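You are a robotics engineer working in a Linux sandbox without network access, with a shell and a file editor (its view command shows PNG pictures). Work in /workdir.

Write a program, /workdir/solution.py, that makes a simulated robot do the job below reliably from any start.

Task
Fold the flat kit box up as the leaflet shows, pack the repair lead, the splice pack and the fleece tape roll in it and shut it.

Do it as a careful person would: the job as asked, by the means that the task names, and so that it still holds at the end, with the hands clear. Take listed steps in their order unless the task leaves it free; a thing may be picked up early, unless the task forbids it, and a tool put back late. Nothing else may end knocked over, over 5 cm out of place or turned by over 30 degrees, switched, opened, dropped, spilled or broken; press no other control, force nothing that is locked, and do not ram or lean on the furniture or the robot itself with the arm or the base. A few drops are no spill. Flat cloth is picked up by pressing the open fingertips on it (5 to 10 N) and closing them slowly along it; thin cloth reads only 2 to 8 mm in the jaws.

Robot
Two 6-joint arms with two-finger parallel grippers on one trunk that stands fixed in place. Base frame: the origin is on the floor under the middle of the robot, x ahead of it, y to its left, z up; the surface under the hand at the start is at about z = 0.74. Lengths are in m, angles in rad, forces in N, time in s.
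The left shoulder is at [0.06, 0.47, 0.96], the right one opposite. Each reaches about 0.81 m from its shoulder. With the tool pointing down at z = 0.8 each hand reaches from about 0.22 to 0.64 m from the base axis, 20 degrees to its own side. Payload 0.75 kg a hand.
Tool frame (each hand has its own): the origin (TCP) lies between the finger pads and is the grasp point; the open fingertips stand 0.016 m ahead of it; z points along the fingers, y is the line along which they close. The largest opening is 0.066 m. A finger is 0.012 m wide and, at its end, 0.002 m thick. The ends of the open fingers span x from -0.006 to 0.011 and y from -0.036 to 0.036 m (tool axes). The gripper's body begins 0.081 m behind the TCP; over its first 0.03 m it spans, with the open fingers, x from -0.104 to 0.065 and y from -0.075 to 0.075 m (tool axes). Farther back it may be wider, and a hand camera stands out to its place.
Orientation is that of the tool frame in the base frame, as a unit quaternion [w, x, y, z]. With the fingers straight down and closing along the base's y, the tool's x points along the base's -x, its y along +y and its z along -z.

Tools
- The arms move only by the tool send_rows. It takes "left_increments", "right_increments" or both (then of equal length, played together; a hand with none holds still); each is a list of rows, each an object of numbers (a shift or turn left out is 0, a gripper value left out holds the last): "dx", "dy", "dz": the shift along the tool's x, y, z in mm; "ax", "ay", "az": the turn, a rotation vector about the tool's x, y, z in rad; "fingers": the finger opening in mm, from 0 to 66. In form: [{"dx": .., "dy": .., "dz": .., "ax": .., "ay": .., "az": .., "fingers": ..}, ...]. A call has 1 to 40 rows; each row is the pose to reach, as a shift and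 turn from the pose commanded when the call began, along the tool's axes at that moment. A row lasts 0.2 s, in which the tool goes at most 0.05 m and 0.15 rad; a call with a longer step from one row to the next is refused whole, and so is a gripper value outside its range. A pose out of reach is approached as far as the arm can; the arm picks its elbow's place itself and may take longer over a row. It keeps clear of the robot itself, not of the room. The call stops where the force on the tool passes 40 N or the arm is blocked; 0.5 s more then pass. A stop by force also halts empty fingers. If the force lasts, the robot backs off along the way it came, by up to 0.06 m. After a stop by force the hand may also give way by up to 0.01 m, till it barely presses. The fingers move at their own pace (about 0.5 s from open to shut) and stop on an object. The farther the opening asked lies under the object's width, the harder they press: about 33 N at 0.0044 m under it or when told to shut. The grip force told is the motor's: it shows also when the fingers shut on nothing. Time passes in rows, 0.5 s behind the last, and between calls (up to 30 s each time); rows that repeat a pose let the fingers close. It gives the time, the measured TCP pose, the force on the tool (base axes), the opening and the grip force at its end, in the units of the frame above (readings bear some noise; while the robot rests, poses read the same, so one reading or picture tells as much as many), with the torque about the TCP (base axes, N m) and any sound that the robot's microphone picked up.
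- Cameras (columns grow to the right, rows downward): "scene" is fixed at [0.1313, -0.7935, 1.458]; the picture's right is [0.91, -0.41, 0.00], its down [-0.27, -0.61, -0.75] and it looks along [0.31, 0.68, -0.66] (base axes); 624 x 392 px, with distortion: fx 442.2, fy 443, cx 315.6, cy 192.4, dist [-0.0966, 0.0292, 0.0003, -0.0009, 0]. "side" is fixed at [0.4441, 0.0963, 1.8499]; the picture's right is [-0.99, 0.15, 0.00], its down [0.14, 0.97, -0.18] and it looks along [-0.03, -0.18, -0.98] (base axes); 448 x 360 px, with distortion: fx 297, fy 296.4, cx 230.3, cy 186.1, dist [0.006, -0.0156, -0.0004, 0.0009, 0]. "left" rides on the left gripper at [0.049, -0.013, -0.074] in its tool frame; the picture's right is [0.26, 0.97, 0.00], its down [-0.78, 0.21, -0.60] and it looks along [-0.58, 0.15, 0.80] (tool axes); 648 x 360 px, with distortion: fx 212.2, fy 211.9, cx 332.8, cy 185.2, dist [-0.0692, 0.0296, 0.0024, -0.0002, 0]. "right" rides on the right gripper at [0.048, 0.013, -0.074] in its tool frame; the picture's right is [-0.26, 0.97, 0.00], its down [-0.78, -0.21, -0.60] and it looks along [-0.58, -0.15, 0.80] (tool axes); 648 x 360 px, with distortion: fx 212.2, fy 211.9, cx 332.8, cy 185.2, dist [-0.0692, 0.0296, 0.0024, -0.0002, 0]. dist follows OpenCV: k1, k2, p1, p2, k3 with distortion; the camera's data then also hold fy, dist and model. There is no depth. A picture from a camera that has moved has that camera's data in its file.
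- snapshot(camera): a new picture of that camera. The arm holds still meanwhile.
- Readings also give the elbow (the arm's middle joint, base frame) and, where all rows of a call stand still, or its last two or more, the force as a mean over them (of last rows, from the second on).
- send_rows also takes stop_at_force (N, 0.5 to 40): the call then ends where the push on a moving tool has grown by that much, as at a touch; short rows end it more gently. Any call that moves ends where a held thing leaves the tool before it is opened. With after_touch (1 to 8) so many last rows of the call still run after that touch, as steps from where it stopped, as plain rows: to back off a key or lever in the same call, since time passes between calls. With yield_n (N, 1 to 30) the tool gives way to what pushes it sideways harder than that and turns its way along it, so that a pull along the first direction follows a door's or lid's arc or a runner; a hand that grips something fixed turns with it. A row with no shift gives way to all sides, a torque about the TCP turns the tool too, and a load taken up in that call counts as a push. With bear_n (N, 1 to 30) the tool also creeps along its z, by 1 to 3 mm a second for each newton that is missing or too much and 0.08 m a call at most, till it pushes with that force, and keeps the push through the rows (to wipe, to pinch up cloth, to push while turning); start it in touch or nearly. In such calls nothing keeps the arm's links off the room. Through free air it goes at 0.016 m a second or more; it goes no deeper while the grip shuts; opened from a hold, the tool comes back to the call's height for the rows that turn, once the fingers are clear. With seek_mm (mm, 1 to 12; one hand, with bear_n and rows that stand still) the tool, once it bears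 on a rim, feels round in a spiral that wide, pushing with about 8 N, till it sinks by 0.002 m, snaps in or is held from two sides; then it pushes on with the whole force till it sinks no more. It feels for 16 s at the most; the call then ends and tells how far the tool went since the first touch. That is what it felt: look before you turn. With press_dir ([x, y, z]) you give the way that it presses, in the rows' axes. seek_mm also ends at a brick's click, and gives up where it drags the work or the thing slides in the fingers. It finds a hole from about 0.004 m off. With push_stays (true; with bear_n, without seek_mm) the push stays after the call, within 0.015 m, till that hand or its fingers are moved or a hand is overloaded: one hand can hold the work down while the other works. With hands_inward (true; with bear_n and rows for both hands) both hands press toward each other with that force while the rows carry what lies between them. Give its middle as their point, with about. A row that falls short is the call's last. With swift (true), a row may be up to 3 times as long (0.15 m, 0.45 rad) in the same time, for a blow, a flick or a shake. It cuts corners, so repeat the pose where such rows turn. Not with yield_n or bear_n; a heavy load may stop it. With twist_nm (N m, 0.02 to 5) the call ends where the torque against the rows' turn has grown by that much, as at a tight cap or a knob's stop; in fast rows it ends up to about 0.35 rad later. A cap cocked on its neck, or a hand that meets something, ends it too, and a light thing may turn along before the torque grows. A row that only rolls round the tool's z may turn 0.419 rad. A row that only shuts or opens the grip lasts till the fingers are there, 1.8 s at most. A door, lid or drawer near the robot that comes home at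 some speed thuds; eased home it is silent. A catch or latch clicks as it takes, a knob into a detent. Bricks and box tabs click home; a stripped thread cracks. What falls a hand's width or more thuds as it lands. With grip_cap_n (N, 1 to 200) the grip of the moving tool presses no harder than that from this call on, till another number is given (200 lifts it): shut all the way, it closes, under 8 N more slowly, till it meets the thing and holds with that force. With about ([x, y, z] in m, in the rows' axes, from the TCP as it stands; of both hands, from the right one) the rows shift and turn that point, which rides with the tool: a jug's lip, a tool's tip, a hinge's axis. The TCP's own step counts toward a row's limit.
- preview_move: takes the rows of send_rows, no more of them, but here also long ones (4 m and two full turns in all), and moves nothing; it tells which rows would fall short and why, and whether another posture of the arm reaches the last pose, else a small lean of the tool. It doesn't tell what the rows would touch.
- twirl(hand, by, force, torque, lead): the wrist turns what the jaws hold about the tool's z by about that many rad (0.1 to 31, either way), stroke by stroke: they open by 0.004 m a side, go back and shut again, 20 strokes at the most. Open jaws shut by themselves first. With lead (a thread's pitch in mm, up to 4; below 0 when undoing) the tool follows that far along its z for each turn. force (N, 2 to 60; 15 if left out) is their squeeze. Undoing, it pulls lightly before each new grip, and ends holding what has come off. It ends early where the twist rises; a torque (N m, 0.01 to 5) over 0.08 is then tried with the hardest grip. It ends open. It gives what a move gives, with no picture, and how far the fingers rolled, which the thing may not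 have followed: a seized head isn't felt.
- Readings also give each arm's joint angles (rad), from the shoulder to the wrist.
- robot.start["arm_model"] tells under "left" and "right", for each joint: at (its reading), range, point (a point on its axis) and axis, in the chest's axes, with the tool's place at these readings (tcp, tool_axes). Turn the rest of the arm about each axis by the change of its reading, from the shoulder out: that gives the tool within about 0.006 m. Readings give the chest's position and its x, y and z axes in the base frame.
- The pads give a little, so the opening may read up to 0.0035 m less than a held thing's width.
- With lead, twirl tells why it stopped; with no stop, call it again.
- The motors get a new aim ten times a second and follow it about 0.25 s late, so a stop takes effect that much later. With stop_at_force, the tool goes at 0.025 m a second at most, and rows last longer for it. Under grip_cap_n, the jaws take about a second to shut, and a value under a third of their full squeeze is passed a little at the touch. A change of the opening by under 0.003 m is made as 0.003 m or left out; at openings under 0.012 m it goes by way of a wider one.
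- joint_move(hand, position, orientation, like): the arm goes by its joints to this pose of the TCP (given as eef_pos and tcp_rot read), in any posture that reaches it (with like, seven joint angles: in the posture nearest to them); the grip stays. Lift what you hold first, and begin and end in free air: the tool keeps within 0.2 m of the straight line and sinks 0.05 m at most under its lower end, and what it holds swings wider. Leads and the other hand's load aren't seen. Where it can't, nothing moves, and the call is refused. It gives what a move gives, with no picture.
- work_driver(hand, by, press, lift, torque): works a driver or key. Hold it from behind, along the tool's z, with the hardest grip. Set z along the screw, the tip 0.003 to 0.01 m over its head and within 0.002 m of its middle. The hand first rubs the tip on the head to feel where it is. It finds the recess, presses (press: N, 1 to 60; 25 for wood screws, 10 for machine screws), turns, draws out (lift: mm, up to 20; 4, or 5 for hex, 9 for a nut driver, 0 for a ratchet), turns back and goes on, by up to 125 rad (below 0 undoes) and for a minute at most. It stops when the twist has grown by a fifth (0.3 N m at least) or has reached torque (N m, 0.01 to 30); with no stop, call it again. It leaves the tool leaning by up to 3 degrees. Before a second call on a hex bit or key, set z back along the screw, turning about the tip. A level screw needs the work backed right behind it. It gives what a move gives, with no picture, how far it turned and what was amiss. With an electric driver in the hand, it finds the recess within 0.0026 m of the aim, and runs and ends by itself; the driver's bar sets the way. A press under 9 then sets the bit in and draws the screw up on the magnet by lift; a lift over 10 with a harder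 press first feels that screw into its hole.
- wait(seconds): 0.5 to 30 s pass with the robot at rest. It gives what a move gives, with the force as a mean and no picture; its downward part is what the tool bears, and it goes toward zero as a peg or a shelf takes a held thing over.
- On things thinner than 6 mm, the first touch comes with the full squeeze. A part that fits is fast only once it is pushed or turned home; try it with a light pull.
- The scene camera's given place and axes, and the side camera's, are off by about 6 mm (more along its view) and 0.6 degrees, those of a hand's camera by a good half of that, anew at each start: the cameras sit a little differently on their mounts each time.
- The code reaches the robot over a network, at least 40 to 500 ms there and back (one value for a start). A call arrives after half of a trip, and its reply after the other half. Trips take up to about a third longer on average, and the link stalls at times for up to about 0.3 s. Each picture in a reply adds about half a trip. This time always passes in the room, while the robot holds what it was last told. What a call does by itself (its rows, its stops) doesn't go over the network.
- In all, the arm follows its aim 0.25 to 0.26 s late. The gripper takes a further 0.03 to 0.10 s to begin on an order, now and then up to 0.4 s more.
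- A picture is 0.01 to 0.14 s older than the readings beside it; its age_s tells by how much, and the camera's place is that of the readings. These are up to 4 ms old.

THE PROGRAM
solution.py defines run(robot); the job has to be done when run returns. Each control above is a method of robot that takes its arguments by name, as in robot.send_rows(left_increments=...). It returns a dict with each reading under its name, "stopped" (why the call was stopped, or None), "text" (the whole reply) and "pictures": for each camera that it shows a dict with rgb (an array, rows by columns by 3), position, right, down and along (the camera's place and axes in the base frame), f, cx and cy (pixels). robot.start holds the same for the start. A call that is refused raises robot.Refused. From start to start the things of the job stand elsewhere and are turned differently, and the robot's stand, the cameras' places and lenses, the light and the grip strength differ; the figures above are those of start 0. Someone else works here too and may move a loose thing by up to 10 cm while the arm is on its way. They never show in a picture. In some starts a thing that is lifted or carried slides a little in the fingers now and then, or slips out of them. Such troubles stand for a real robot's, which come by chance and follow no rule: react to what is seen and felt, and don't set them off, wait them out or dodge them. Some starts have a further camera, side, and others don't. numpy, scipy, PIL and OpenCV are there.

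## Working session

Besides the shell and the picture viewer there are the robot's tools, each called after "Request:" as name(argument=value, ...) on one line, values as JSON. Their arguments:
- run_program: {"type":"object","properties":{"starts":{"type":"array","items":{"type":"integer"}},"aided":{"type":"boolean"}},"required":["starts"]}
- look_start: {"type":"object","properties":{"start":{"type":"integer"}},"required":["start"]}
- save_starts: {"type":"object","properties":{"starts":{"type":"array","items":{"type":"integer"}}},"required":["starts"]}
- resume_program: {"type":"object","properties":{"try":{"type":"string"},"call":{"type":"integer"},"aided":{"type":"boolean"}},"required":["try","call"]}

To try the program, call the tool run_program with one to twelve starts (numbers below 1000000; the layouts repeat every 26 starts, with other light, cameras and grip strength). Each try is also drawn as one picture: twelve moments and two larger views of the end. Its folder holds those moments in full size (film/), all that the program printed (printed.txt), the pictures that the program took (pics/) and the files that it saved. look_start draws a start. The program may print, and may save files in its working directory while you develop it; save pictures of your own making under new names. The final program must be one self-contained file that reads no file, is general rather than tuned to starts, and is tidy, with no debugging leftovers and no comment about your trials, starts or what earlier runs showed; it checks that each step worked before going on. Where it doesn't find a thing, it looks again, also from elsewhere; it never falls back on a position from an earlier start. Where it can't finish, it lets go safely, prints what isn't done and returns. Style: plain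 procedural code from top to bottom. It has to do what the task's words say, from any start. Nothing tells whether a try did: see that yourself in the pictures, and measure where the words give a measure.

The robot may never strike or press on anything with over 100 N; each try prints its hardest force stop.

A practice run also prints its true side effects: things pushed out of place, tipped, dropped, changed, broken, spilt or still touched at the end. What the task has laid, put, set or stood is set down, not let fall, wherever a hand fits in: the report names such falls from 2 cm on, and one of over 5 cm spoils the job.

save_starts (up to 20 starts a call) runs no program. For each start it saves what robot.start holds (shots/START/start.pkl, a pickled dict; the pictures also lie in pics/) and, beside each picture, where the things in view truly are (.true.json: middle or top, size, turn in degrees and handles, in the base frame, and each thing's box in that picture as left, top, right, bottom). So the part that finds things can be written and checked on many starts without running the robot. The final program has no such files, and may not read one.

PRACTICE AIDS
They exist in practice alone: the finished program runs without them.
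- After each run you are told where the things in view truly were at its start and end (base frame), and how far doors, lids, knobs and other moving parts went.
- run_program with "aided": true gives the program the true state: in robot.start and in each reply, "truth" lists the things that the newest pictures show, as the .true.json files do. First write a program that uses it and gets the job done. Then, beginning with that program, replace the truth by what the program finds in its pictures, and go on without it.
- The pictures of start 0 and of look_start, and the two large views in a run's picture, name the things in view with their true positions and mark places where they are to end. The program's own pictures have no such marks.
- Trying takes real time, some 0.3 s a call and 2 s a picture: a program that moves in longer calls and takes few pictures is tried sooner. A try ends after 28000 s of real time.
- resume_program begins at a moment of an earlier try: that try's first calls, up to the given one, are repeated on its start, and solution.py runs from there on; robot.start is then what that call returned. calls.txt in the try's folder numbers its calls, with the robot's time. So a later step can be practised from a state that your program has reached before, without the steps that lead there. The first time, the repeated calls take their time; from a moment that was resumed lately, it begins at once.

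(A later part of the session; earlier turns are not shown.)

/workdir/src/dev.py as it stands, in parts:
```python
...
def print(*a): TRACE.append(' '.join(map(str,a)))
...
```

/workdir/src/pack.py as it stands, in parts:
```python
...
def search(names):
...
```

```bash
cd /workdir && cat sheet.py; ls runs/068_start107/pics/*.png | awk -F/ '{print $4}' | awk -F_ '$1>520' | tr '\n' ' '; ls runs/068_start107/film; sed -n 520,712p runs/068_start107/calls.txt | awk '{printf "%s:%s%s ", $1,$2,($4=="send_rows"?"":"("substr($4,1,4)")")}'; head -3 runs/068_start107/calls.txt; cat runs/068_start107/printed.txt
```

```text
import sys,pickle,cv2,numpy as np
# usage: sheet.py run [camera filter] [first call] [last call] -> v/a.jpg
L=pickle.load(open(sys.argv[1]+'/log.pkl','rb'))
cams=sys.argv[2].split(',') if len(sys.argv)>2 else None
calls=[int(x) for x in sys.argv[3].split(',')] if len(sys.argv)>3 and ',' in sys.argv[3] else None
lo,hi=(int(x) for x in sys.argv[3].split('-')) if len(sys.argv)>3 and '-' in sys.argv[3] else (0,9999)
cols=int(sys.argv[4]) if len(sys.argv)>4 else 2
ims=[]
for e in L:
    if e[0]=='snap' and (not cams or cams==['all'] or e[1] in cams) and lo<=e[5]<=hi and (not calls or e[5] in calls):
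        im=np.ascontiguousarray(e[2]['rgb'][...,::-1]); c=np.zeros((392,648,3),np.uint8); c[:im.shape[0],:im.shape[1]]=im
        cv2.putText(c,'%d %s %s'%(e[5],e[1],e[6]),(4,385),0,0.6,(0,255,255),2); ims.append(c)
while len(ims)%cols: ims.append(ims[0]*0)
S=np.vstack([np.hstack(ims[i:i+cols]) for i in range(0,len(ims),cols)])
if S.shape[1]>1500: S=cv2.resize(S,None,fx=1500/S.shape[1],fy=1500/S.shape[1],interpolation=cv2.INTER_AREA)
cv2.imwrite('v/a.jpg',S); print(S.shape)
525_left.png 526_right.png 548_left.png 549_right.png 560_left.png 561_right.png 584_left.png 587_left.png 589_left.png 596_right.png 605_left.png 606_left.png 609_left.png 611_left.png 619_right.png 628_left.png 629_left.png 632_right.png 634_right.png 641_right.png 644_scene.png 646_left.png 647_right.png 649_left.png 650_right.png 652_left.png 653_right.png 657_right.png 659_right.png 666_left.png 667_scene.png 676_right.png 677_right.png 680_right.png 683_scene.png 685_left.png 686_right.png 688_left.png 689_right.png 691_left.png 692_right.png 696_left.png 698_left.png 705_right.png 706_scene.png 715_left.png 716_scene.png 717_left.png 720_left.png 756_left.png 757_right.png 00_0s.png
01_38s.png
02_86s.png
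03_126s.png
04_181s.png
05_299s.png
06_426s.png
07_651s.png
08_760s.png
09_892s.png
10_1001s.png
11_1104s.png
520:817.2 521:819.4 522:821.5 523:823.7 524:827.1 525:837.7(wait) 526:841.9 527:843.1 528:846.1 529:847.7 530:848.7 531:852.7 532:852.7(snap) 533:854.5 534:857.9 535:858.0(snap) 536:859.5 537:859.6(snap) 538:860.6 539:861.4 540:863.2 541:865.8 542:867.0 543:868.2 544:868.3(snap) 545:872.2 546:873.0 547:873.8 548:874.6 549:875.8 550:877.0 551:878.2 552:879.6 553:879.7(snap) 554:879.9(snap) 555:881.3 556:884.7 557:884.8(snap) 558:886.1 559:886.2(snap) 560:887.1 561:887.9 562:889.7 563:892.1 564:893.3 565:894.5 566:894.6(snap) 567:898.0 568:899.0 569:899.8 570:900.6 571:901.8 572:903.2 573:904.5 574:905.9 575:906.0(snap) 576:906.2(snap) 577:909.3 578:912.5 579:912.5(snap) 580:913.8 581:913.9(snap) 582:914.9 583:915.6 584:917.4 585:921.0 586:922.0 587:923.4 588:923.5(snap) 589:924.8 590:928.0 591:928.1(snap) 592:929.5 593:929.6(snap) 594:929.8(snap) 595:931.2 596:931.3(snap) 597:931.5(snap) 598:933.0 599:933.0(snap) 600:933.2(snap) 601:935.0 602:936.8 603:939.8 604:939.9(snap) 605:941.2 606:941.3(snap) 607:942.2 608:943.0 609:944.7 610:946.7 611:947.9 612:949.1 613:949.2(snap) 614:949.5(snap) 615:956.6 616:957.7 617:958.5 618:959.3 619:960.5 620:961.9 621:963.1 622:964.6 623:964.7(snap) 624:965.0(snap) 625:966.3 626:968.5 627:968.6(snap) 628:970.0 629:975.6 630:975.7(snap) 631:977.2 632:977.3(snap) 633:977.5(snap) 634:979.0 635:979.0(snap) 636:979.2(snap) 637:980.7 638:980.8(snap) 639:981.0(snap) 640:982.8 641:984.6 642:990.1 643:990.2(snap) 644:991.8 645:991.8(snap) 646:992.8 647:993.6 648:995.4 649:997.8 650:999.0 651:1000.2 652:1000.3(snap) 653:1000.5(snap) 654:1003.2 655:1004.2 656:1005.0 657:1005.8 658:1007.0 659:1008.4 660:1009.6 661:1011.0 662:1011.0(snap) 663:1011.3(snap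) 664:1012.6(snap) 665:1014.0 666:1015.6 667:1015.7(snap) 668:1019.7 669:1020.6 670:1021.6 671:1022.4 672:1023.6 673:1025.2 674:1027.7 675:1028.8 676:1037.4 677:1038.2 678:1042.4 679:1043.6 680:1044.6 681:1045.6 682:1046.6 683:1047.6 684:1048.7 685:1051.5 686:1053.9 687:1056.7 688:1058.3 689:1059.5 690:1060.7 691:1061.9 692:1062.9 693:1064.1 694:1065.6 695:1067.3 696:1069.1 697:1070.7 698:1086.2(wait) 699:1087.2 700:1088.4 701:1092.2 702:1092.3(snap) 703:1092.5(snap) 704:1097.5 705:1098.2 706:1100.0 707:1101.0 708:1101.8 709:1104.4 1 3.8 s send_rows
2 3.9 s snapshot
3 4.0 s snapshot
The box is folded, packed and shut.
```

```bash
cd /workdir && cat > psheet.py <<'E'
import sys,glob,cv2,numpy as np,os
# usage: psheet.py run lo-hi|a,b,c [cols] -> v/a.jpg from the pics folder
a=sys.argv[2]; cols=int(sys.argv[3]) if len(sys.argv)>3 else 3
sel=(lambda n:n in map(int,a.split(','))) if ',' in a else (lambda n:int(a.split('-')[0])<=n<=int(a.split('-')[1]))
ims=[]
for f in sorted(glob.glob(sys.argv[1]+'/pics/*.png'),key=lambda f:int(os.path.basename(f).split('_')[0])):
    if sel(int(os.path.basename(f).split('_')[0])):
        im=cv2.imread(f); c=np.zeros((392,648,3),np.uint8); c[:im.shape[0],:im.shape[1]]=im[:392,:648]
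        cv2.putText(c,os.path.basename(f)[:-4],(4,385),0,0.8,(0,255,255),2); ims.append(c)
while len(ims)%cols: ims.append(ims[0]*0)
S=np.vstack([np.hstack(ims[i:i+cols]) for i in range(0,len(ims),cols)])
if S.shape[1]>1500: S=cv2.resize(S,None,fx=1500/S.shape[1],fy=1500/S.shape[1],interpolation=cv2.INTER_AREA)
cv2.imwrite('v/a.jpg',S); print(S.shape)
E
python3 psheet.py runs/068_start107 596-667 4
```

```text
(1361, 1500, 3)
```

View /workdir/v/a.jpg

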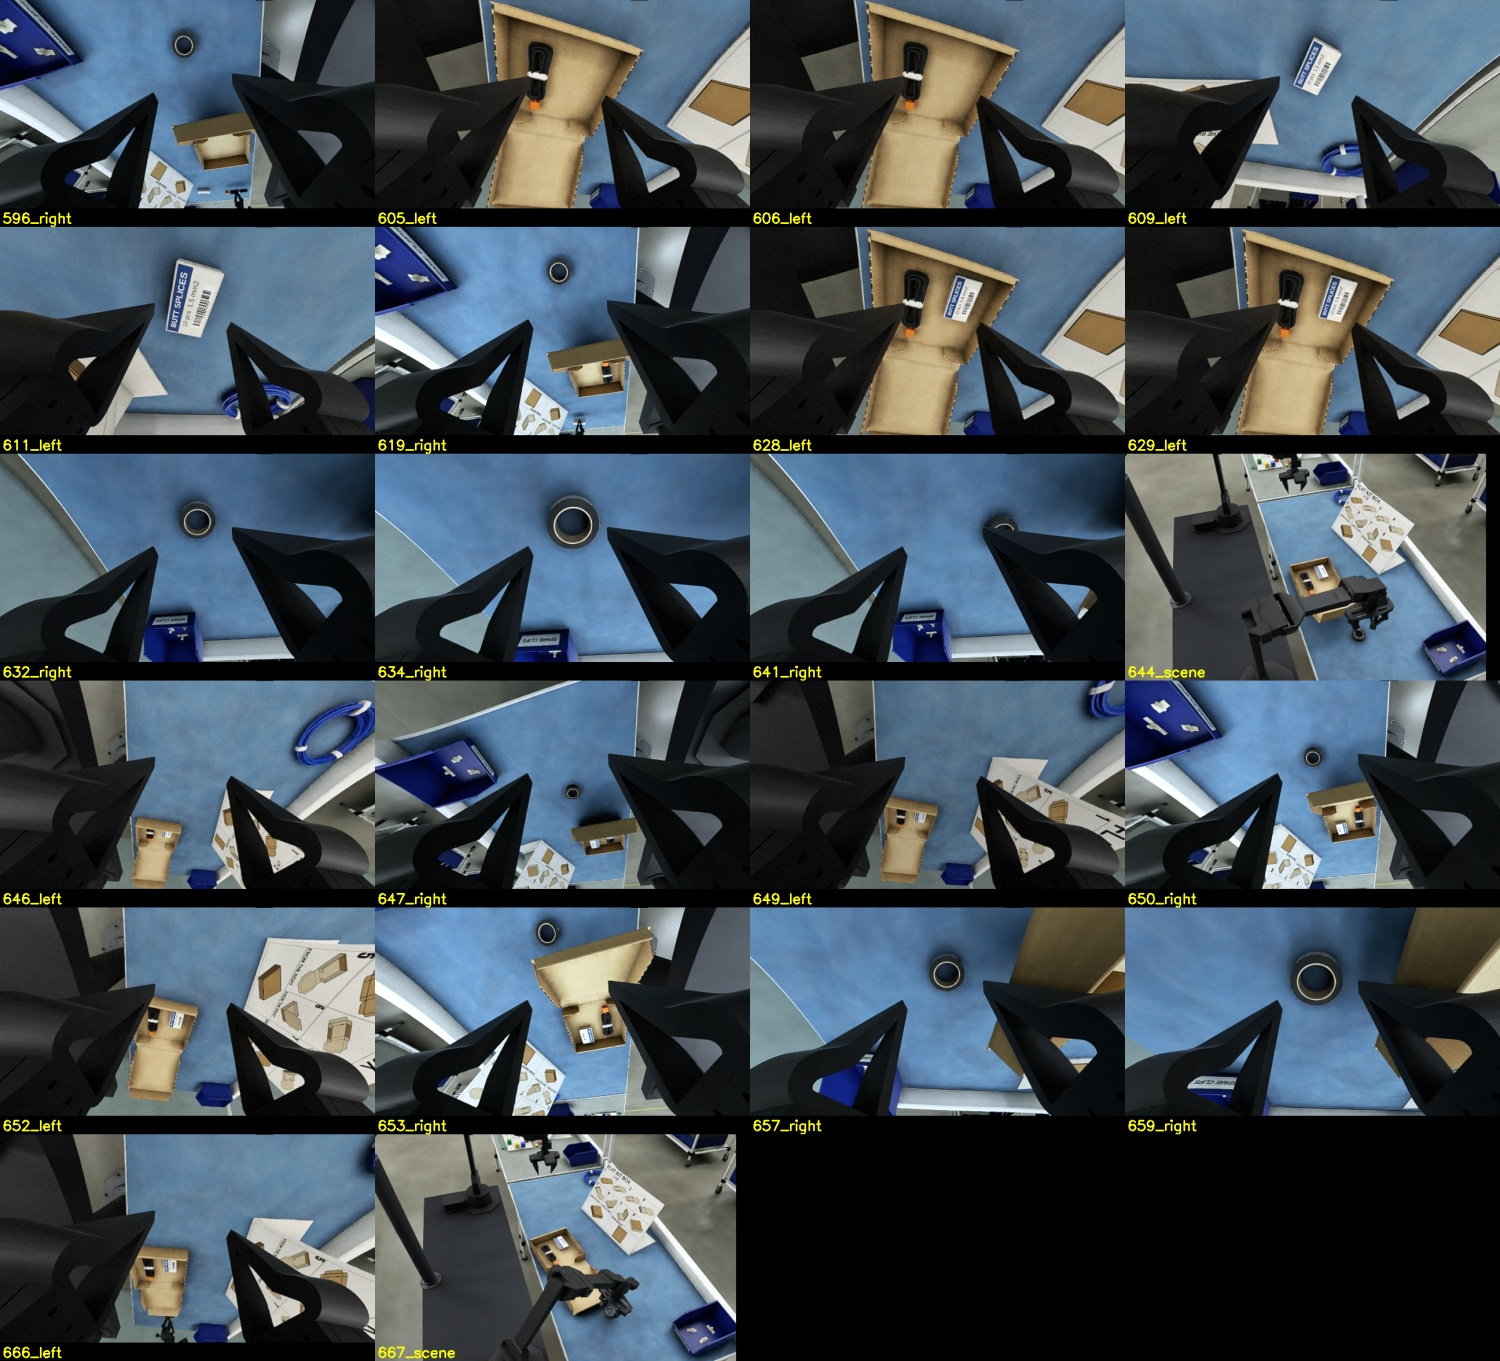

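```bash
cd /workdir && ls runs/068_start104/pics/*.png | awk -F/ '{print $4}' | awk -F_ '$1>520' | tr '\n' ' '; python3 psheet.py runs/068_start104 575-680 5
```

```text
532_left.png 533_right.png 544_left.png 545_right.png 565_left.png 566_right.png 590_left.png 591_right.png 612_left.png 613_right.png 635_left.png 636_right.png 646_left.png 647_right.png 670_left.png 673_left.png 675_left.png 683_right.png 692_left.png 693_left.png 696_left.png 698_left.png 705_right.png 714_left.png 715_left.png 719_right.png 721_right.png 728_left.png 737_right.png 738_right.png 741_left.png 743_left.png 750_right.png 760_left.png 761_left.png 764_left.png 766_left.png 768_left.png 770_left.png 772_left.png 774_left.png 776_left.png 778_left.png 780_left.png 782_left.png 784_left.png 786_left.png 788_left.png 790_left.png (544, 1500, 3)
```

View /workdir/v/a.jpg

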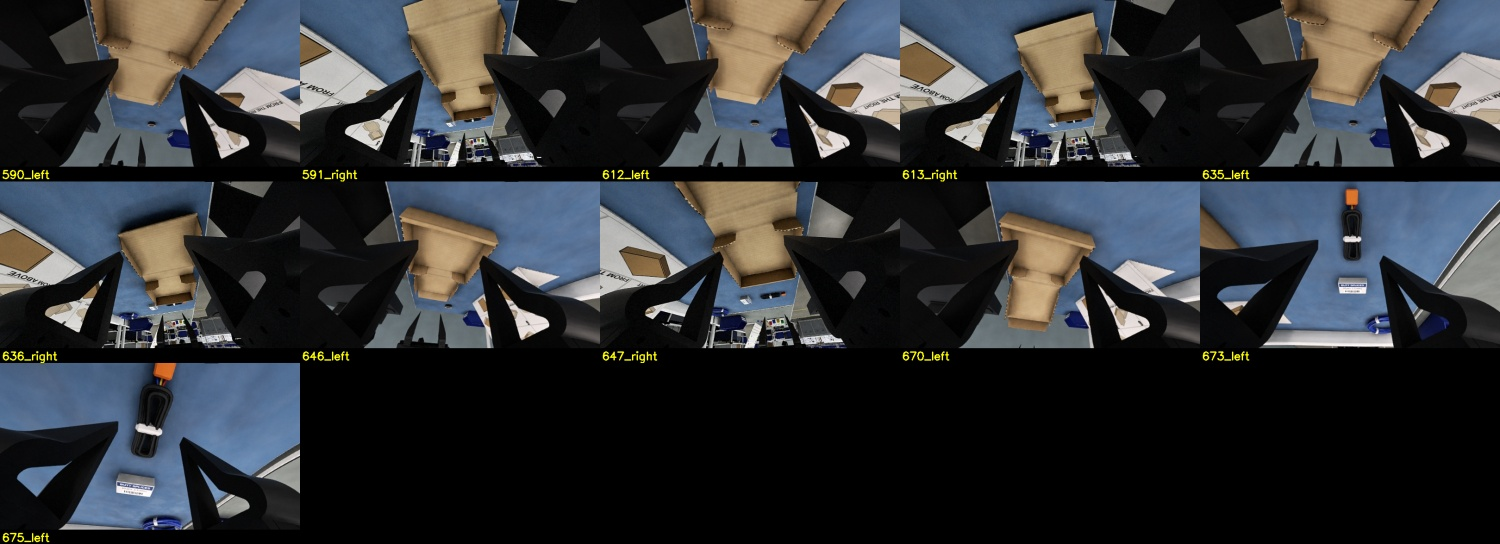

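```bash
cd /workdir && python3 psheet.py runs/068_start104 692,714,715,738,741,743,760,761,764,766,768,790 4
```

```text
(681, 1500, 3)
```

View /workdir/v/a.jpg

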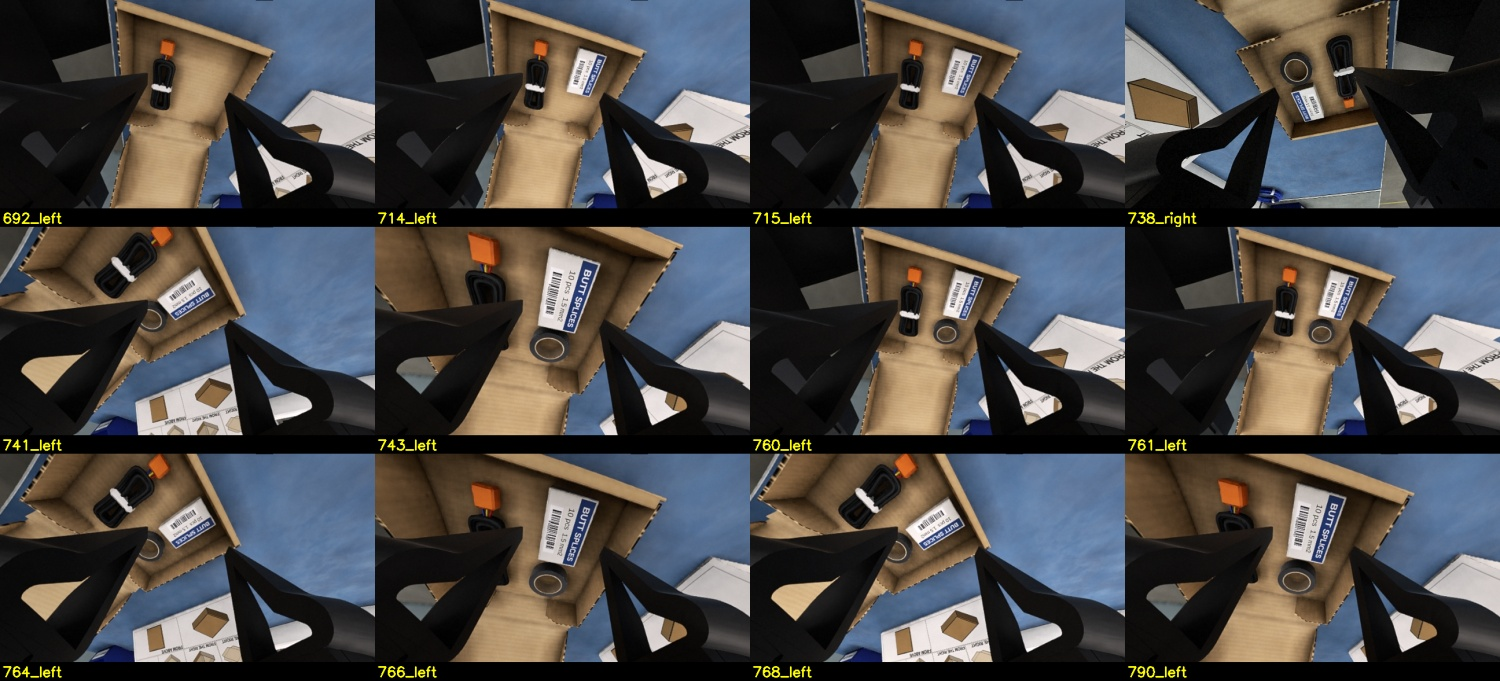

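```bash
cd /workdir && grep -n "peek\|note\|show(" src/lid.py src/pack.py src/job.py src/see.py | cut -c1-170; ls runs | tail -30 | tr '\n' ' '; grep -h "bw=" runs/06[3-6]_*/trace.txt | head -40 | cut -c1-200
```

```text
src/lid.py:22:    note('front', h)
src/lid.py:35:    show('under', h, holder)
src/lid.py:39:        show('lid', h, holder)
src/lid.py:42:    show('lid', h, holder)
src/lid.py:77:    show('60', h, holder)
src/lid.py:79:    show('stop', h, holder)
src/lid.py:82:        show('lid %d' % lid, h)
src/lid.py:91:    show('on', h)
src/lid.py:96:    show('stop', backer)
src/lid.py:99:        show('tuck', h)
src/lid.py:101:    show('off', h)
src/lid.py:104:    show('home', h)
src/lid.py:108:    show('free', h)
src/lid.py:112:    """Looks at the box from both ends, and notes how its lid stands."""
src/lid.py:121:    note_fit(quality, ('back', 'lid'))
src/pack.py:134:    note('drag', h)
src/pack.py:177:        note('grip ' + name, h)
src/pack.py:200:    note('put ' + name, h)
src/job.py:23:    note_cal(misses)
src/see.py:80:    """Finds a thing in the picture that shows it best, and notes its pose."""
src/see.py:86:    note_spot(name, score, pose)
061_start20 061_start3 061_start5 061_start7 062_start1 062_start2 062_start4 062_start6 062_start8 062_start9 063_start8 064_start4 065_start8 066_start4 067_start11 067_start12 067_start14 067_start15 067_start16 067_start18 067_start19 067_start22 068_start101 068_start102 068_start103 068_start104 068_start105 068_start106 068_start107 068_start108 60 #690 l[  1.  29. 182.][-12.  11.   0.] w52 r[ -0. -99.  12.][ 0. -1.  6.] w8 Fbe=93 Flw=95 Fs=90 Nlw=94 Ns=90 bw=91 flap=61 fw=90 in=98 lid=29 top=82 |397 -5 741 0 t0
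stop #692 l[  1.  28. 182.][-9.  8.  1.] w52 r[   1. -101.   42.][2. 2. 4.] w0 Fbe=93 Flw=95 Fs=90 Nlw=94 Ns=90 bw=91 flap=61 fw=90 in=97 lid=32 top=82 |397 3 741 0 t0
lid 38 #694 l[  1.  15. 166.][-11.   9.   2.] w52 Fbe=93 Flw=95 Fs=90 Nlw=94 Ns=90 bw=91 flap=61 fw=90 in=97 lid=39 top=82 |397 3 741 0 t0
lid 44 #696 l[  1.   8. 152.][-11.  11.   4.] w52 Fbe=93 Flw=95 Fs=90 Nlw=94 Ns=90 bw=91 flap=61 fw=90 in=97 lid=45 top=82 |397 3 741 0 t0
lid 50 #698 l[  1.   2. 138.][-11.  12.   3.] w52 Fbe=93 Flw=95 Fs=90 Nlw=94 Ns=90 bw=91 flap=61 fw=90 in=97 lid=51 top=82 |397 3 741 0 t0
lid 56 #700 l[  1.  -1. 124.][-11.  10.   3.] w52 Fbe=93 Flw=95 Fs=90 Nlw=94 Ns=90 bw=90 flap=61 fw=90 in=97 lid=57 top=82 |397 3 741 0 t0
lid 62 #702 l[  1.  -3. 110.][-10.  10.   4.] w52 Fbe=93 Flw=95 Fs=90 Nlw=94 Ns=90 bw=90 flap=61 fw=90 in=97 lid=63 top=82 |397 4 741 0 t0
lid 68 #704 l[ 1. -2. 97.][-10.  11.   3.] w52 Fbe=93 Flw=95 Fs=90 Nlw=94 Ns=90 bw=90 flap=61 fw=90 in=97 lid=69 top=82 |397 4 741 0 t0
on #707 r[  1. -91.  89.][2. 2. 5.] w61 Fbe=93 Flw=95 Fs=90 Nlw=94 Ns=90 bw=90 flap=61 fw=90 in=97 lid=74 top=82 |397 4 741 0 t0
stop #710 l[  1. 107.  36.][-10.   9.   6.] w60 Fbe=93 Flw=95 Nbe=91 Nlw=94 Ns=90 bw=90 flap=61 fw=90 in=97 lid=74 top=82 |397 -6 741 0 t0
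tuck #712 r[  2. -84.  91.][-12. -13.   1.] w43 Fbe=93 Flw=95 Fs=90 Nbe=91 Nlw=94 bw=90 flap=65 fw=90 in=97 lid=74 top=82 |397 -7 741 0 t0
tuck #714 r[  2. -77.  95.][10.  8. -5.] w41 Fbe=93 Flw=95 Fs=90 Nbe=91 Nlw=94 bw=90 flap=86 fw=90 in=97 lid=72 top=82 |397 -7 741 0 t0
tuck #716 r[  1. -72.  96.][10.  5. -3.] w35 Fbe=93 Flw=95 Fs=90 Nbe=91 Nlw=94 bw=89 flap=104 fw=90 in=97 lid=73 top=82 |397 -7 741 0 t0
tuck #718 r[  2. -71.  88.][ 1. -3.  4.] w33 Fbe=93 Flw=95 Fs=90 Nbe=91 Nlw=94 bw=88 flap=115 fw=90 in=97 lid=76 top=82 |397 -7 741 0 t0
tuck #720 r[  1. -73.  80.][ 1. -3.  5.] w33 Fbe=93 Flw=95 Fs=90 Nbe=91 Nlw=94 bw=88 flap=115 fw=90 in=97 lid=79 top=82 |397 -7 741 0 t0
tuck #723 r[  0. -73.  73.][ -7. -11.   2.] w28 Fbe=90 Flw=95 Fs=90 Nbe=90 Nlw=94 bw=86 flap=116 fw=90 in=97 lid=83 top=82 |396 -7 741 0 t0
tuck #725 r[  0. -74.  69.][-11. -14.   3.] w26 Fbe=89 Flw=95 Fs=90 Nbe=89 Nlw=93 bw=87 flap=115 fw=90 in=97 lid=85 top=82 |396 -7 741 0 t0
off #727 r[ -1. -84.  63.][-1.  3.  9.] w49 Fbe=89 Flw=95 Fs=90 Nbe=89 Nlw=93 bw=87 flap=90 fw=89 in=97 lid=86 top=82 |396 -9 749 0 t4
home #729 r[ -1. -81.  62.][-11.  -6.  21.] w49 Fbe=89 Flw=95 Fs=90 Nbe=89 Nlw=93 bw=87 flap=90 fw=89 in=97 lid=86 top=82 |396 -9 742 0 t0
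free #733 r[ -1. -90. 126.][-1.  0. -8.] w50 Fbe=89 Flw=95 Fs=90 Nbe=89 Nlw=93 bw=87 flap=90 fw=89 in=97 lid=86 top=82 |395 -16 741 0 t0
on #739 r[ -2. -90.  92.][2. 1. 5.] w61 Fbe=89 Flw=95 Fs=90 Nlw=93 Ns=90 bw=87 flap=90 fw=89 in=97 lid=86 top=82 |395 -16 741 0 t0
stop #742 l[  2. 108.  35.][-11.   9.   5.] w60 Fbe=89 Flw=95 Fs=90 Nbe=89 Nlw=93 bw=87 flap=90 fw=89 in=97 lid=86 top=82 |395 -18 741 0 t0
tuck #744 r[  1. -83.  92.][-9. -9.  2.] w43 Fbe=89 Flw=95 Fs=90 Nbe=89 Nlw=93 bw=87 flap=90 fw=89 in=97 lid=86 top=82 |395 -18 741 0 t0
tuck #746 r[ -1. -76.  96.][11. 10. -5.] w40 Fbe=89 Flw=95 Fs=90 Nbe=89 Nlw=93 bw=87 flap=90 fw=89 in=97 lid=86 top=82 |395 -18 741 0 t0
tuck #748 r[ -3. -69.  96.][ 9.  9. -4.] w37 Fbe=89 Flw=95 Fs=90 Nbe=89 Nlw=93 bw=87 flap=90 fw=89 in=97 lid=86 top=82 |395 -18 741 0 t0
tuck #750 r[ -2. -67.  92.][1. 0. 4.] w34 Fbe=89 Flw=95 Fs=90 Nbe=89 Nlw=93 bw=87 flap=90 fw=89 in=97 lid=86 top=82 |395 -19 741 0 t0
tuck #752 r[ -3. -68.  85.][2. 1. 5.] w31 Fbe=89 Flw=95 Fs=90 Nbe=89 Nlw=93 bw=87 flap=90 fw=89 in=97 lid=86 top=82 |395 -19 741 0 t0
tuck #754 r[ -4. -71.  76.][-9. -8.  3.] w28 Fbe=89 Flw=95 Fs=90 Nbe=89 Nlw=93 bw=87 flap=90 fw=90 in=97 lid=88 top=82 |395 -19 741 0 t0
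tuck #756 r[ -1. -71.  68.][-11. -10.   2.] w24 Fbe=89 Flw=95 Fs=90 Nbe=89 Nlw=93 bw=87 flap=89 fw=90 in=97 lid=90 top=82 |395 -19 741 0 t0
off #758 r[  3. -85.  64.][-1.  3.  9.] w49 Fbe=89 Flw=95 Fs=90 Nbe=89 Nlw=93 bw=87 flap=88 fw=89 in=97 lid=91 top=82 |395 -20 752 0 t6
home #760 r[  2. -82.  61.][-11.  -4.  20.] w48 Fbe=89 Flw=95 Fs=90 Nbe=89 Nlw=93 bw=87 flap=88 fw=89 in=96 lid=91 top=83 |395 -20 746 0 t2
free #764 r[ -2. -90. 121.][-2.  0. -8.] w50 Fbe=89 Flw=95 Fs=90 Nbe=89 Nlw=93 bw=87 flap=88 fw=89 in=92 lid=91 top=87 |393 -31 741 0 t0
== True Fs=90 Nlw=93 Ns=90 bw=87 flap=88 fw=89 in=92 lid=91 top=87 |393 -31 741 0 t0
== end bw=87 flap=88 fw=89 in=92 lid=91 top=87 |393 -31 741 0 t0
60 #714 r[  9.  31. 184.][-10.  10.   1.] w52 l[  3. -95.  15.][-4. -5.  5.] w8 Fbe=91 Flw=95 Fs=89 Nlw=93 Ns=91 bw=91 flap=65 fw=90 in=99 lid=30 top=81 |409 -2 742 -180 t0
stop #716 r[  8.  29. 185.][-6.  6.  3.] w52 l[  -1. -101.   45.][0. 2. 4.] w0 Fbe=91 Flw=95 Fs=89 Nlw=93 Ns=91 bw=91 flap=65 fw=90 in=98 lid=31 top=81 |409 -6 741 179 t0
lid 38 #718 r[  7.  17. 168.][-11.   9.   2.] w52 Fbe=91 Flw=95 Fs=89 Nlw=93 Ns=91 bw=91 flap=65 fw=90 in=98 lid=39 top=81 |409 -6 741 179 t0
lid 44 #720 r[  7.   8. 154.][-10.   9.   3.] w52 Fbe=91 Flw=95 Fs=89 Nlw=93 Ns=91 bw=91 flap=65 fw=90 in=98 lid=45 top=81 |409 -6 741 179 t0
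lid 50 #722 r[  7.   4. 141.][-11.  10.   4.] w52 Fbe=91 Flw=95 Fs=89 Nlw=93 Ns=91 bw=91 flap=65 fw=90 in=98 lid=50 top=81 |409 -6 741 179 t0
lid 56 #724 r[  6.   1. 128.][-11.   9.   3.] w52 Fbe=91 Flw=95 Fs=89 Nlw=93 Ns=91 bw=90 flap=65 fw=90 in=98 lid=56 top=81 |409 -6 741 179 t0
```

```bash
cd /workdir && grep -h -A3 "^under" runs/062_start1/trace.txt runs/062_start2/trace.txt | cut -c1-220; sed -n 25,45p src/lid.py; cat src/pack.py | sed -n 120,238p
```

```text
under #564 r[ -0. 307.  24.][-11.   3.   5.] w50 l[ -0. -99.  16.][11.  7. -9.] w8 Ffe=90 Flw=100 Fs=90 Nfe=90 Nlw=94 Ns=90 flap=63 fw=90 in=100 top=80 |406 57 768 179 t13
lid #567 r[  1. 238. 158.][-2.  3. -9.] w50 l[  1. -99.  13.][-10. -10.   2.] w8 Ffe=90 Flw=100 Fs=90 Nfe=90 Nlw=94 Ns=90 flap=62 fw=90 in=99 lid=14 top=82 |408 57 745 179 t1
lid #569 r[  4.  76. 207.][-9.  9.  1.] w50 l[  2. -99.  13.][-7. -8.  1.] w8 Ffe=90 Flw=100 Fs=90 Nfe=90 Nlw=94 Ns=90 flap=62 fw=90 in=99 lid=11 top=82 |407 57 744 179 t1
lid #572 r[  1. 381. 131.][ -4.  -3. -11.] w50 l[  1. -98.  12.][-3. -3.  2.] w8 Fbe=92 Ffe=90 Fs=90 Nfe=90 Nlw=94 Ns=90 flap=62 fw=90 in=99 top=82 |407 56 742 179 t0
--
under #602 r[ -1. 306.  23.][-10.   4.   5.] w50 l[   2. -104.   15.][11.  6. -9.] w8 Flw=98 Fs=90 Nfe=90 Nlw=95 Ns=90 bw=-1 flap=63 fw=90 in=101 top=80 |400 63 766 178 t12
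lid #605 r[  1. 238. 159.][-2.  2. -9.] w50 l[  -1. -100.   11.][-8. -9.  2.] w9 Flw=98 Fs=90 Nfe=90 Nlw=95 Ns=90 bw=36 flap=63 fw=90 in=100 lid=14 top=80 |398 58 747 179 t3
lid #607 r[  2.  77. 205.][-11.   9.   2.] w50 l[ -1. -99.  11.][-7. -8.  3.] w9 Flw=98 Fs=90 Nfe=90 Nlw=95 Ns=90 bw=88 flap=63 fw=90 in=100 lid=11 top=80 |398 58 744 179 t1
lid #610 r[ -2. 379. 130.][ -4.  -3. -10.] w50 l[  -0. -100.   10.][-3. -4.  3.] w8 Fbe=92 Fs=90 Nbe=92 Nfe=90 Nlw=95 Ns=90 flap=63 fw=90 in=100 top=80 |398 58 741 179 t0

def raise_lid(h):
    """Slips the fingers under the lid's end while the other hand tilts the box, and swings the lid and the back wall upright."""
    holder, start = other(h), lid_pusher((400, 22), 45)
    travel({h: above(start, 40), holder: lookout(holder)}, 80)
    land({h: start}, (15,))
    if not grip_front(holder):
        return False
    move(holder, *front_grip(13), turn=0.04)
    move(h, *lid_pusher((305, 24), 45), step=0.012)
    show('under', h, holder)
    follow({h: [lid_pusher(lid_point(18, 0, 165), 60)], holder: [front_grip(0)]}, step=0.008, turn=0.04)
    for leg in ((26, 34, 42, 50), (60, 70, 80, 90, 98)):
        follow({h: [lid_pusher(lid_point(back, 0, 160), 70) for back in leg]}, step=0.015)
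        show('lid', h, holder)
    pause(10)
    follow({h: [lid_pusher(lid_point(back, 0, r), 70) for back, r in ((80, 160), (65, 160), (50, 160), (35, 160), (25, 165), (25, 260))]})
    show('lid', h, holder)
    return True


                    lack += max(0, 25 - min(clearance(name, p) for p in np.linspace(start, pose, 9)[1:]))
                options.append((lack * 0.02 + np.linalg.norm(pose[:2] - start[:2]) + 10 * (approach(pose)[3] > 0.545), pose))
    return min(options, key=lambda option: option[0])[1]


def drag(name):
    """Draws a thing that is too far off to be gripped nearer, with both fingertips on its top."""
    h, p, out, _ = approach(W['things'][name])
    goal, top = free_spot(name, True), p + UP * (THINGS[name][2] + 4) / 1e3
    R, width = leaning(h, top, homeward(out), 20), 46 if name == 'fleece tape roll' else 24
    go(h, (top + UP * 0.05 - out * 0.03, R, width))
    land({h: (top, R, width)}, (20, 8))
    bear(h, -UP * 8)
    move(h, vec(goal[0], goal[1], top[2]), step=0.012)
    note('drag', h)
    rise([h], 110)
    W['things'][name] = goal


def holding(h, name):
    return abs(opening(h) - THINGS[name][1]) < 6


def in_box(name, margin=0):
    a, b, _ = local(footprint(name, W['things'][name])).T
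    return np.abs(a).max() < 98 - margin and -93 + margin < b.min() and b.max() < 101 - margin


def grip_pose(name):
    h, p, out, _ = approach(W['things'][name])
    boxed, yaw = in_box(name, -20), W['things'][name][2]
    if name == 'fleece tape roll':
        yaw = W['box'][2] + np.pi / 2 if boxed else homeward(out)
    wanted = np.arctan2(*way(0, end_of(h), 0)[1::-1]) if boxed else np.pi - SIGN[h] * 0.6
    p = p + UP * (0.005 + CARD * boxed)
    return p, leaning(h, p, wanted + (yaw - wanted + np.pi / 2) % np.pi - np.pi / 2), 66


def pick(name):
    """Takes a thing up by its sides; gives the hand that holds it, or None."""
    for attempt in range(7):
        if not inspect(name):
            return None
        h, _, _, distance = approach(W['things'][name])
        if distance > 0.6 and not in_box(name, -20):
            drag(name)
            continue
        first = grip_pose(name)
        follow({h: [above(first, 75), above(first, 50)]}, 0.04, 0.14)
        correct(h)
        if not spot(name, [snap(h)], first[0][:2], (15, 15), 0.55):
            continue
        grip = grip_pose(name)
        land({h: grip}, (36, 25))
        if miss_by(h)[2] < 0.007:
            follow({h: [(*grip[:2], 0)] * 5}, grip_cap_n=20)
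            W['grip height'] = local(tip(h)[0])[2] - 3 * in_box(name, -20)
        note('grip ' + name, h)
        W['load'] = name
        lifted = holding(h, name) and move(h, grip[0] + UP * 0.025, step=0.01) and holding(h, name)
        if lifted:
            return h
        W['load'] = None
        rise([h], 60)
    return None


def put(h, name, pose, floor=0):
    """Carries what the hand holds to a pose and sets it down there, or else where it was; True where it got there."""
    places = [(pose, floor)] * 3 + [(vec(*W['things'][name][:2], np.arctan2(*W['aim'][h][1][1::-1, 0])), 3 * in_box(name, -20))] * 2
    for attempt, (place, height) in enumerate(places):
        p = vec(place[0], place[1], TABLE + (height + np.clip(W['grip height'], 3, 9) - 1) / 1e3)
        goal = (p, leaning(h, p, place[2]), 0)
        if go(h, above(goal, 70), 80) or not holding(h, name):
            break
    carried = holding(h, name)
    if carried:
        correct(h)
        land({h: goal}, (45, 25, 10))
    W['things'][name], W['load'] = place if carried else vec(*tip(h)[0][:2], 0), None
    note('put ' + name, h)
    follow({h: [(W['aim'][h][0], None, THINGS[name][1] + 14)] * 3})
    rise([h], 75)
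    return carried and attempt < 3


def clear_way(far_too):
    """Sets aside the things that lie in the way, and draws near those that are out of reach."""
    for attempt in range(8):
        distances = {name: approach(pose)[3] for name, pose in W['things'].items()}
        names = [name for name, pose in W['things'].items()
                 if (off_blank(name, pose) < 15 and distances[name] <= 0.6) or (far_too and distances[name] > 0.575)]
        if not names:
            return True
        name = min(names, key=distances.get)
        h = pick(name) if distances[name] <= 0.6 else None
        if h:
            pose = free_spot(name, False)
            put(h, name, vec(pose[0], pose[1], np.pi + pose[2] * SIGN[h]))
        elif distances[name] > 0.6 and inspect(name):
            drag(name)
        inspect(name)
    return False


def slot(name, h):
    """The pose in the box that is meant for a thing: the lead along the near side, each of the others toward its own end."""
    a, b = (-42, 4) if name == 'repair lead' else (40, W['ends'][name] * (46 if name == 'fleece tape roll' else 39) + 3)
    return vec(*at(a, b, 0)[:2], np.arctan2(*way(0, end_of(h), 0)[1::-1]))


def packed(h):
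    """The things that a picture from over the box shows lying well inside it."""
    go(h, (at(0, end_of(h) * 60, 140), tool(0, 0, end_of(h) * 90), 66))
    learn_lag(h)
    look([h])
    pic = snap(h)
    inside = [name for name in W['things'] if in_box(name, -20)]
    return [name for name in inside if spot(name, [pic], W['things'][name][:2], (60, 60)) and in_box(name, 9)]
```

```bash
cd /workdir && cat > an_d.py <<'E'
import sys,pickle,glob,re,numpy as np
for d in sorted(sum([glob.glob('runs/%s_start*'%p) for p in sys.argv[1:]],[])):
    try: L=pickle.load(open(d+'/log.pkl','rb'))
    except Exception: continue
    ev=[(l.split()[0][0],l.split()[1][:3] if l.split()[0]!='drag' else '',int(re.search(r'#(\d+)',l)[1]),re.search(r' w(\S+)',l)[1]) for l in open(d+'/trace.txt') if re.match(r'\s+(grip|put|drag) ',l)]
    last={}; out=[]
    for e in L:
        if e[0]=='snap' and e[4]:
            for t in e[4]:
                n=t['name']
                if n in('repair lead','splice pack','fleece tape roll'):
                    p=np.array(t['centre'])
                    if n in last and np.linalg.norm(p-last[n][0])>0.012:
                        c0=last[n][1]
                        if not any(k in 'pd' and c0<=c<=e[5] and (k=='d' or w==n[:3]) for k,w,c,_ in ev):
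                            out.append('%s %d..%d %s'%(n[:3],c0,e[5],((p-last[n][0])*1e3).round()))
                    last[n]=(p,e[5])
    print(d[5:],out,[x for x in ev if x[0]!='d' and abs(float(x[3])-{'rep':38,'spl':46,'fle':55}[x[1]])>6])
E
python3 an_d.py 05 055 056 057 058 059 060 061 062 067 2>&1 | cut -c1-250
```

```text
055_start0 ['rep 689..696 [-4.  1. 23.]', 'spl 711..718 [ 1.  0. 28.]', 'spl 718..727 [-27. -49. -28.]', 'spl 729..736 [ 5. -2. 33.]', 'fle 751..758 [ 0.  3. 22.]', 'spl 799..802 [ 0. 12.  0.]', 'fle 799..802 [ 1. 12.  0.]'] []
056_start10 ['rep 636..643 [ 1. -2. 28.]', 'spl 658..665 [ 2.  1. 22.]', 'fle 680..687 [ 6.  3. 22.]', 'rep 702..712 [ -2. -15.   0.]', 'spl 702..712 [  6. -26.   0.]', 'fle 702..712 [ -3. -23.   0.]', 'rep 729..732 [  1. -46.   0.]', 'spl 729..732 [
056_start17 ['rep 557..564 [ 0.  0. 28.]', 'spl 595..602 [ 2.  1. 25.]', 'fle 625..632 [ 1. -1. 31.]'] [('g', 'fle', 620, '64.0')]
056_start21 ['rep 627..634 [ 3.  0. 31.]', 'spl 649..656 [-3.  2. 22.]', 'fle 671..678 [-2. -1. 23.]'] []
056_start3 [] []
057_start3 [] []
058_start3 [] []
059_start3 [] []
060_start10 [] []
060_start13 [] []
060_start3 ['fle 50..52 [-56.  36.   0.]'] []
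060_start5 [] []
061_start20 [] []
061_start3 [] []
061_start5 [] []
061_start7 [] []
062_start1 ['rep 584..591 [ 2. -2. 29.]', 'spl 606..613 [ 2. -2. 32.]', 'fle 628..635 [ 0.  0. 28.]'] []
062_start2 ['rep 622..629 [ 1.  2. 29.]', 'spl 644..651 [ 3.  1. 28.]', 'fle 666..673 [ 1. -2. 26.]'] []
062_start4 ['rep 639..646 [ 3. -1. 25.]', 'spl 661..668 [ 6.  2. 25.]', 'fle 683..690 [ 2. -1. 27.]', 'rep 760..770 [ 17. -18.   0.]', 'spl 760..770 [ 16. -15.   0.]', 'fle 760..770 [ 19. -15.   0.]', 'rep 774..784 [ 13. -10.   0.]', 'spl 774..784 [1
062_start6 ['rep 653..660 [ 0.  0. 27.]', 'spl 675..682 [ 4. -1. 21.]', 'fle 697..704 [ 0.  2. 29.]'] []
062_start8 ['rep 606..613 [57. 54.  0.]', 'rep 615..622 [-2.  0. 23.]', 'spl 637..644 [-1.  1. 28.]', 'fle 659..666 [-2.  0. 23.]'] [('g', 'rep', 610, '0.0')]
062_start9 ['rep 654..661 [ 3.  0. 29.]', 'spl 676..683 [-2.  1. 26.]', 'fle 698..705 [-2.  3. 22.]', 'rep 746..749 [ 1. 12.  0.]'] []
067_start11 ['rep 598..605 [ 1. -2. 23.]', 'spl 620..627 [-1.  1. 23.]', 'fle 642..649 [ 3.  2. 29.]'] []
067_start12 ['rep 501..508 [-1. -2. 21.]', 'spl 523..530 [ 7. -1. 28.]', 'fle 545..552 [-1. -1. 27.]'] []
067_start14 ['rep 578..585 [ 2. -1. 25.]', 'spl 600..607 [ 5. -6. 32.]', 'fle 622..629 [ 0. -2. 24.]', 'spl 644..651 [ 3. -3. 32.]'] []
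067_start15 ['rep 551..558 [ 3.  0. 30.]', 'spl 571..573 [-11.  39.   0.]', 'spl 573..575 [-5. 17.  0.]', 'spl 577..584 [ 0.  3. 19.]', 'fle 599..606 [-2.  1. 25.]', 'spl 625..632 [ 3. -3. 31.]'] []
067_start16 ['rep 552..559 [ 3.  1. 32.]', 'spl 574..581 [ 0. -2. 28.]', 'fle 596..603 [ 3.  4. 29.]'] []
067_start18 ['rep 32..34 [ 1. 18.  0.]', 'rep 34..41 [17. 35.  0.]', 'rep 603..610 [-1. -1. 24.]', 'spl 625..632 [-3.  4. 23.]', 'fle 647..654 [ 2. -3. 27.]'] [('g', 'rep', 38, '55.8')]
067_start19 ['rep 640..647 [ 2. -1. 28.]', 'spl 662..669 [ 3. -2. 29.]', 'fle 684..691 [ 2.  3. 28.]'] []
067_start22 ['rep 504..511 [ 1.  0. 26.]', 'spl 526..533 [ 0. -1. 29.]', 'fle 548..555 [ 1. -1. 28.]'] []
```

```bash
cd /workdir && for d in runs/067_* runs/062_*; do echo $d; awk '/== 7/,/== 8/' $d/trace.txt | awk '/put /{p=1;printf "\n   P"} /grip /{p=0} p&&/spot/{printf " %s:%s", substr($3,1,3), $4; if($4<0.6) printf "(%s)", $0}'; echo; done 2>/dev/null | cut -c1-260 | grep -v '^$' | head -70
```

```text
runs/067_start11
   P rep:0.78 spl:0.85 spl:0.79
   P rep:0.71 spl:0.85 fle:0.77 fle:0.84
   P rep:0.77 spl:0.51(  spot #659 splice 0.51 [437.  32.] 267 d [ 3. -3.] z754 t0) fle:0.83
runs/067_start12
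   P rep:0.82 spl:0.84 spl:0.80
   P rep:0.82 spl:0.85 fle:0.77 fle:0.81
   P rep:0.78 spl:0.51(  spot #562 splice 0.51 [440.  33.] 89 d [-1. -8.] z754 t0) fle:0.82
runs/067_start14
   P rep:0.81 spl:0.86 spl:0.81
   P rep:0.82 spl:0.86 fle:0.84 fle:0.86
   P rep:0.83 spl:0.43(  spot #639 splice 0.43 [447.  14.] 269 d [-10. -10.] z754 t0) fle:0.67 spl:0.60 spl:0.67
   P rep:0.81 spl:0.67 fle:0.61
runs/067_start15
   P rep:0.81 spl:0.82 spl:0.40(  spot #573 splice 0.40 [624. 483.] 147 d [  1. -10.] z751 t0) spl:0.64 spl:0.82
   P rep:0.85 spl:0.64 fle:0.68 fle:0.72
   P rep:0.77 spl:0.40(  spot #616 splice 0.40 [438.  38.] 88 d [ 1. -4.] z754 t0) fle:0.77 spl:0.56(  spot #619 splice 0.56 [440.  49.] 89 d [3. 7.] z754 t0) spl:0.54(  spot #621 splice 0.54 [439.  48.] 91 d [2. 6.] z754 t0) spl:0.53(  spot #623 splice 0.53 [
   P rep:0.87 spl:0.58(  spot #642 splice 0.58 [441.  34.] 86 d [1. 6.] z754 t0) fle:0.57(  spot #642 fleece 0.57 [438. -44.] 0 d [2. 1.] z752 t0)
runs/067_start16
   P rep:0.79 spl:0.80 spl:0.77
   P rep:0.76 spl:0.79 fle:0.82 fle:0.82
   P rep:0.75 spl:0.50(  spot #613 splice 0.50 [443.  40.] 270 d [ 0. -6.] z754 t0) fle:0.80
runs/067_start18
   P rep:0.74 spl:0.82 spl:0.78
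   P rep:0.77 spl:0.83 fle:0.83 fle:0.84
   P rep:0.77 spl:0.52(  spot #664 splice 0.52 [439.  35.] 88 d [-6. -5.] z754 t0) fle:0.88
runs/067_start19
   P rep:0.79 spl:0.87 spl:0.81
   P rep:0.80 spl:0.87 fle:0.72 fle:0.80
   P rep:0.77 spl:0.60 fle:0.79
runs/067_start22
   P rep:0.73 spl:0.87 spl:0.84
   P rep:0.67 spl:0.86 fle:0.78 fle:0.82
   P rep:0.79 spl:0.54(  spot #565 splice 0.54 [442.  32.] 269 d [-6. -4.] z754 t0) fle:0.85
runs/062_start1
   P rep:0.84 spl:0.86 spl:0.81
   P rep:0.81 spl:0.88 fle:0.79 fle:0.84
   P rep:0.83 spl:0.50(  spot #645 splice 0.50 [440.  28.] 269 d [-4. -7.] z754 t0) fle:0.77
runs/062_start2
   P rep:0.76 spl:0.84 spl:0.85
   P rep:0.75 spl:0.89 fle:0.79 fle:0.83
   P rep:0.76 spl:0.54(  spot #683 splice 0.54 [442.  35.] 267 d [ 5. -9.] z754 t0) fle:0.84
runs/062_start4
   P rep:0.84 spl:0.86 spl:0.83
   P rep:0.80 spl:0.76 fle:0.86 fle:0.90
   P rep:0.77 spl:0.52(  spot #700 splice 0.52 [444.  35.] 89 d [-3. -7.] z754 t0) fle:0.87
runs/062_start6
   P rep:0.77 spl:0.86 spl:0.78
   P rep:0.77 spl:0.90 fle:0.86 fle:0.88
   P rep:0.79 spl:0.57(  spot #714 splice 0.57 [442.  24.] 269 d [-0. -7.] z754 t0) fle:0.75
runs/062_start8
   P rep:0.79 spl:0.85 spl:0.85
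   P rep:0.80 spl:0.86 fle:0.83 fle:0.89
   P rep:0.73 spl:0.73 fle:0.85
runs/062_start9
   P rep:0.83 spl:0.84 spl:0.83
   P rep:0.80 spl:0.85 fle:0.92 fle:0.89
   P rep:0.81 spl:0.48(  spot #715 splice 0.48 [441.  35.] 88 d [4. 1.] z754 t0) fle:0.86
```

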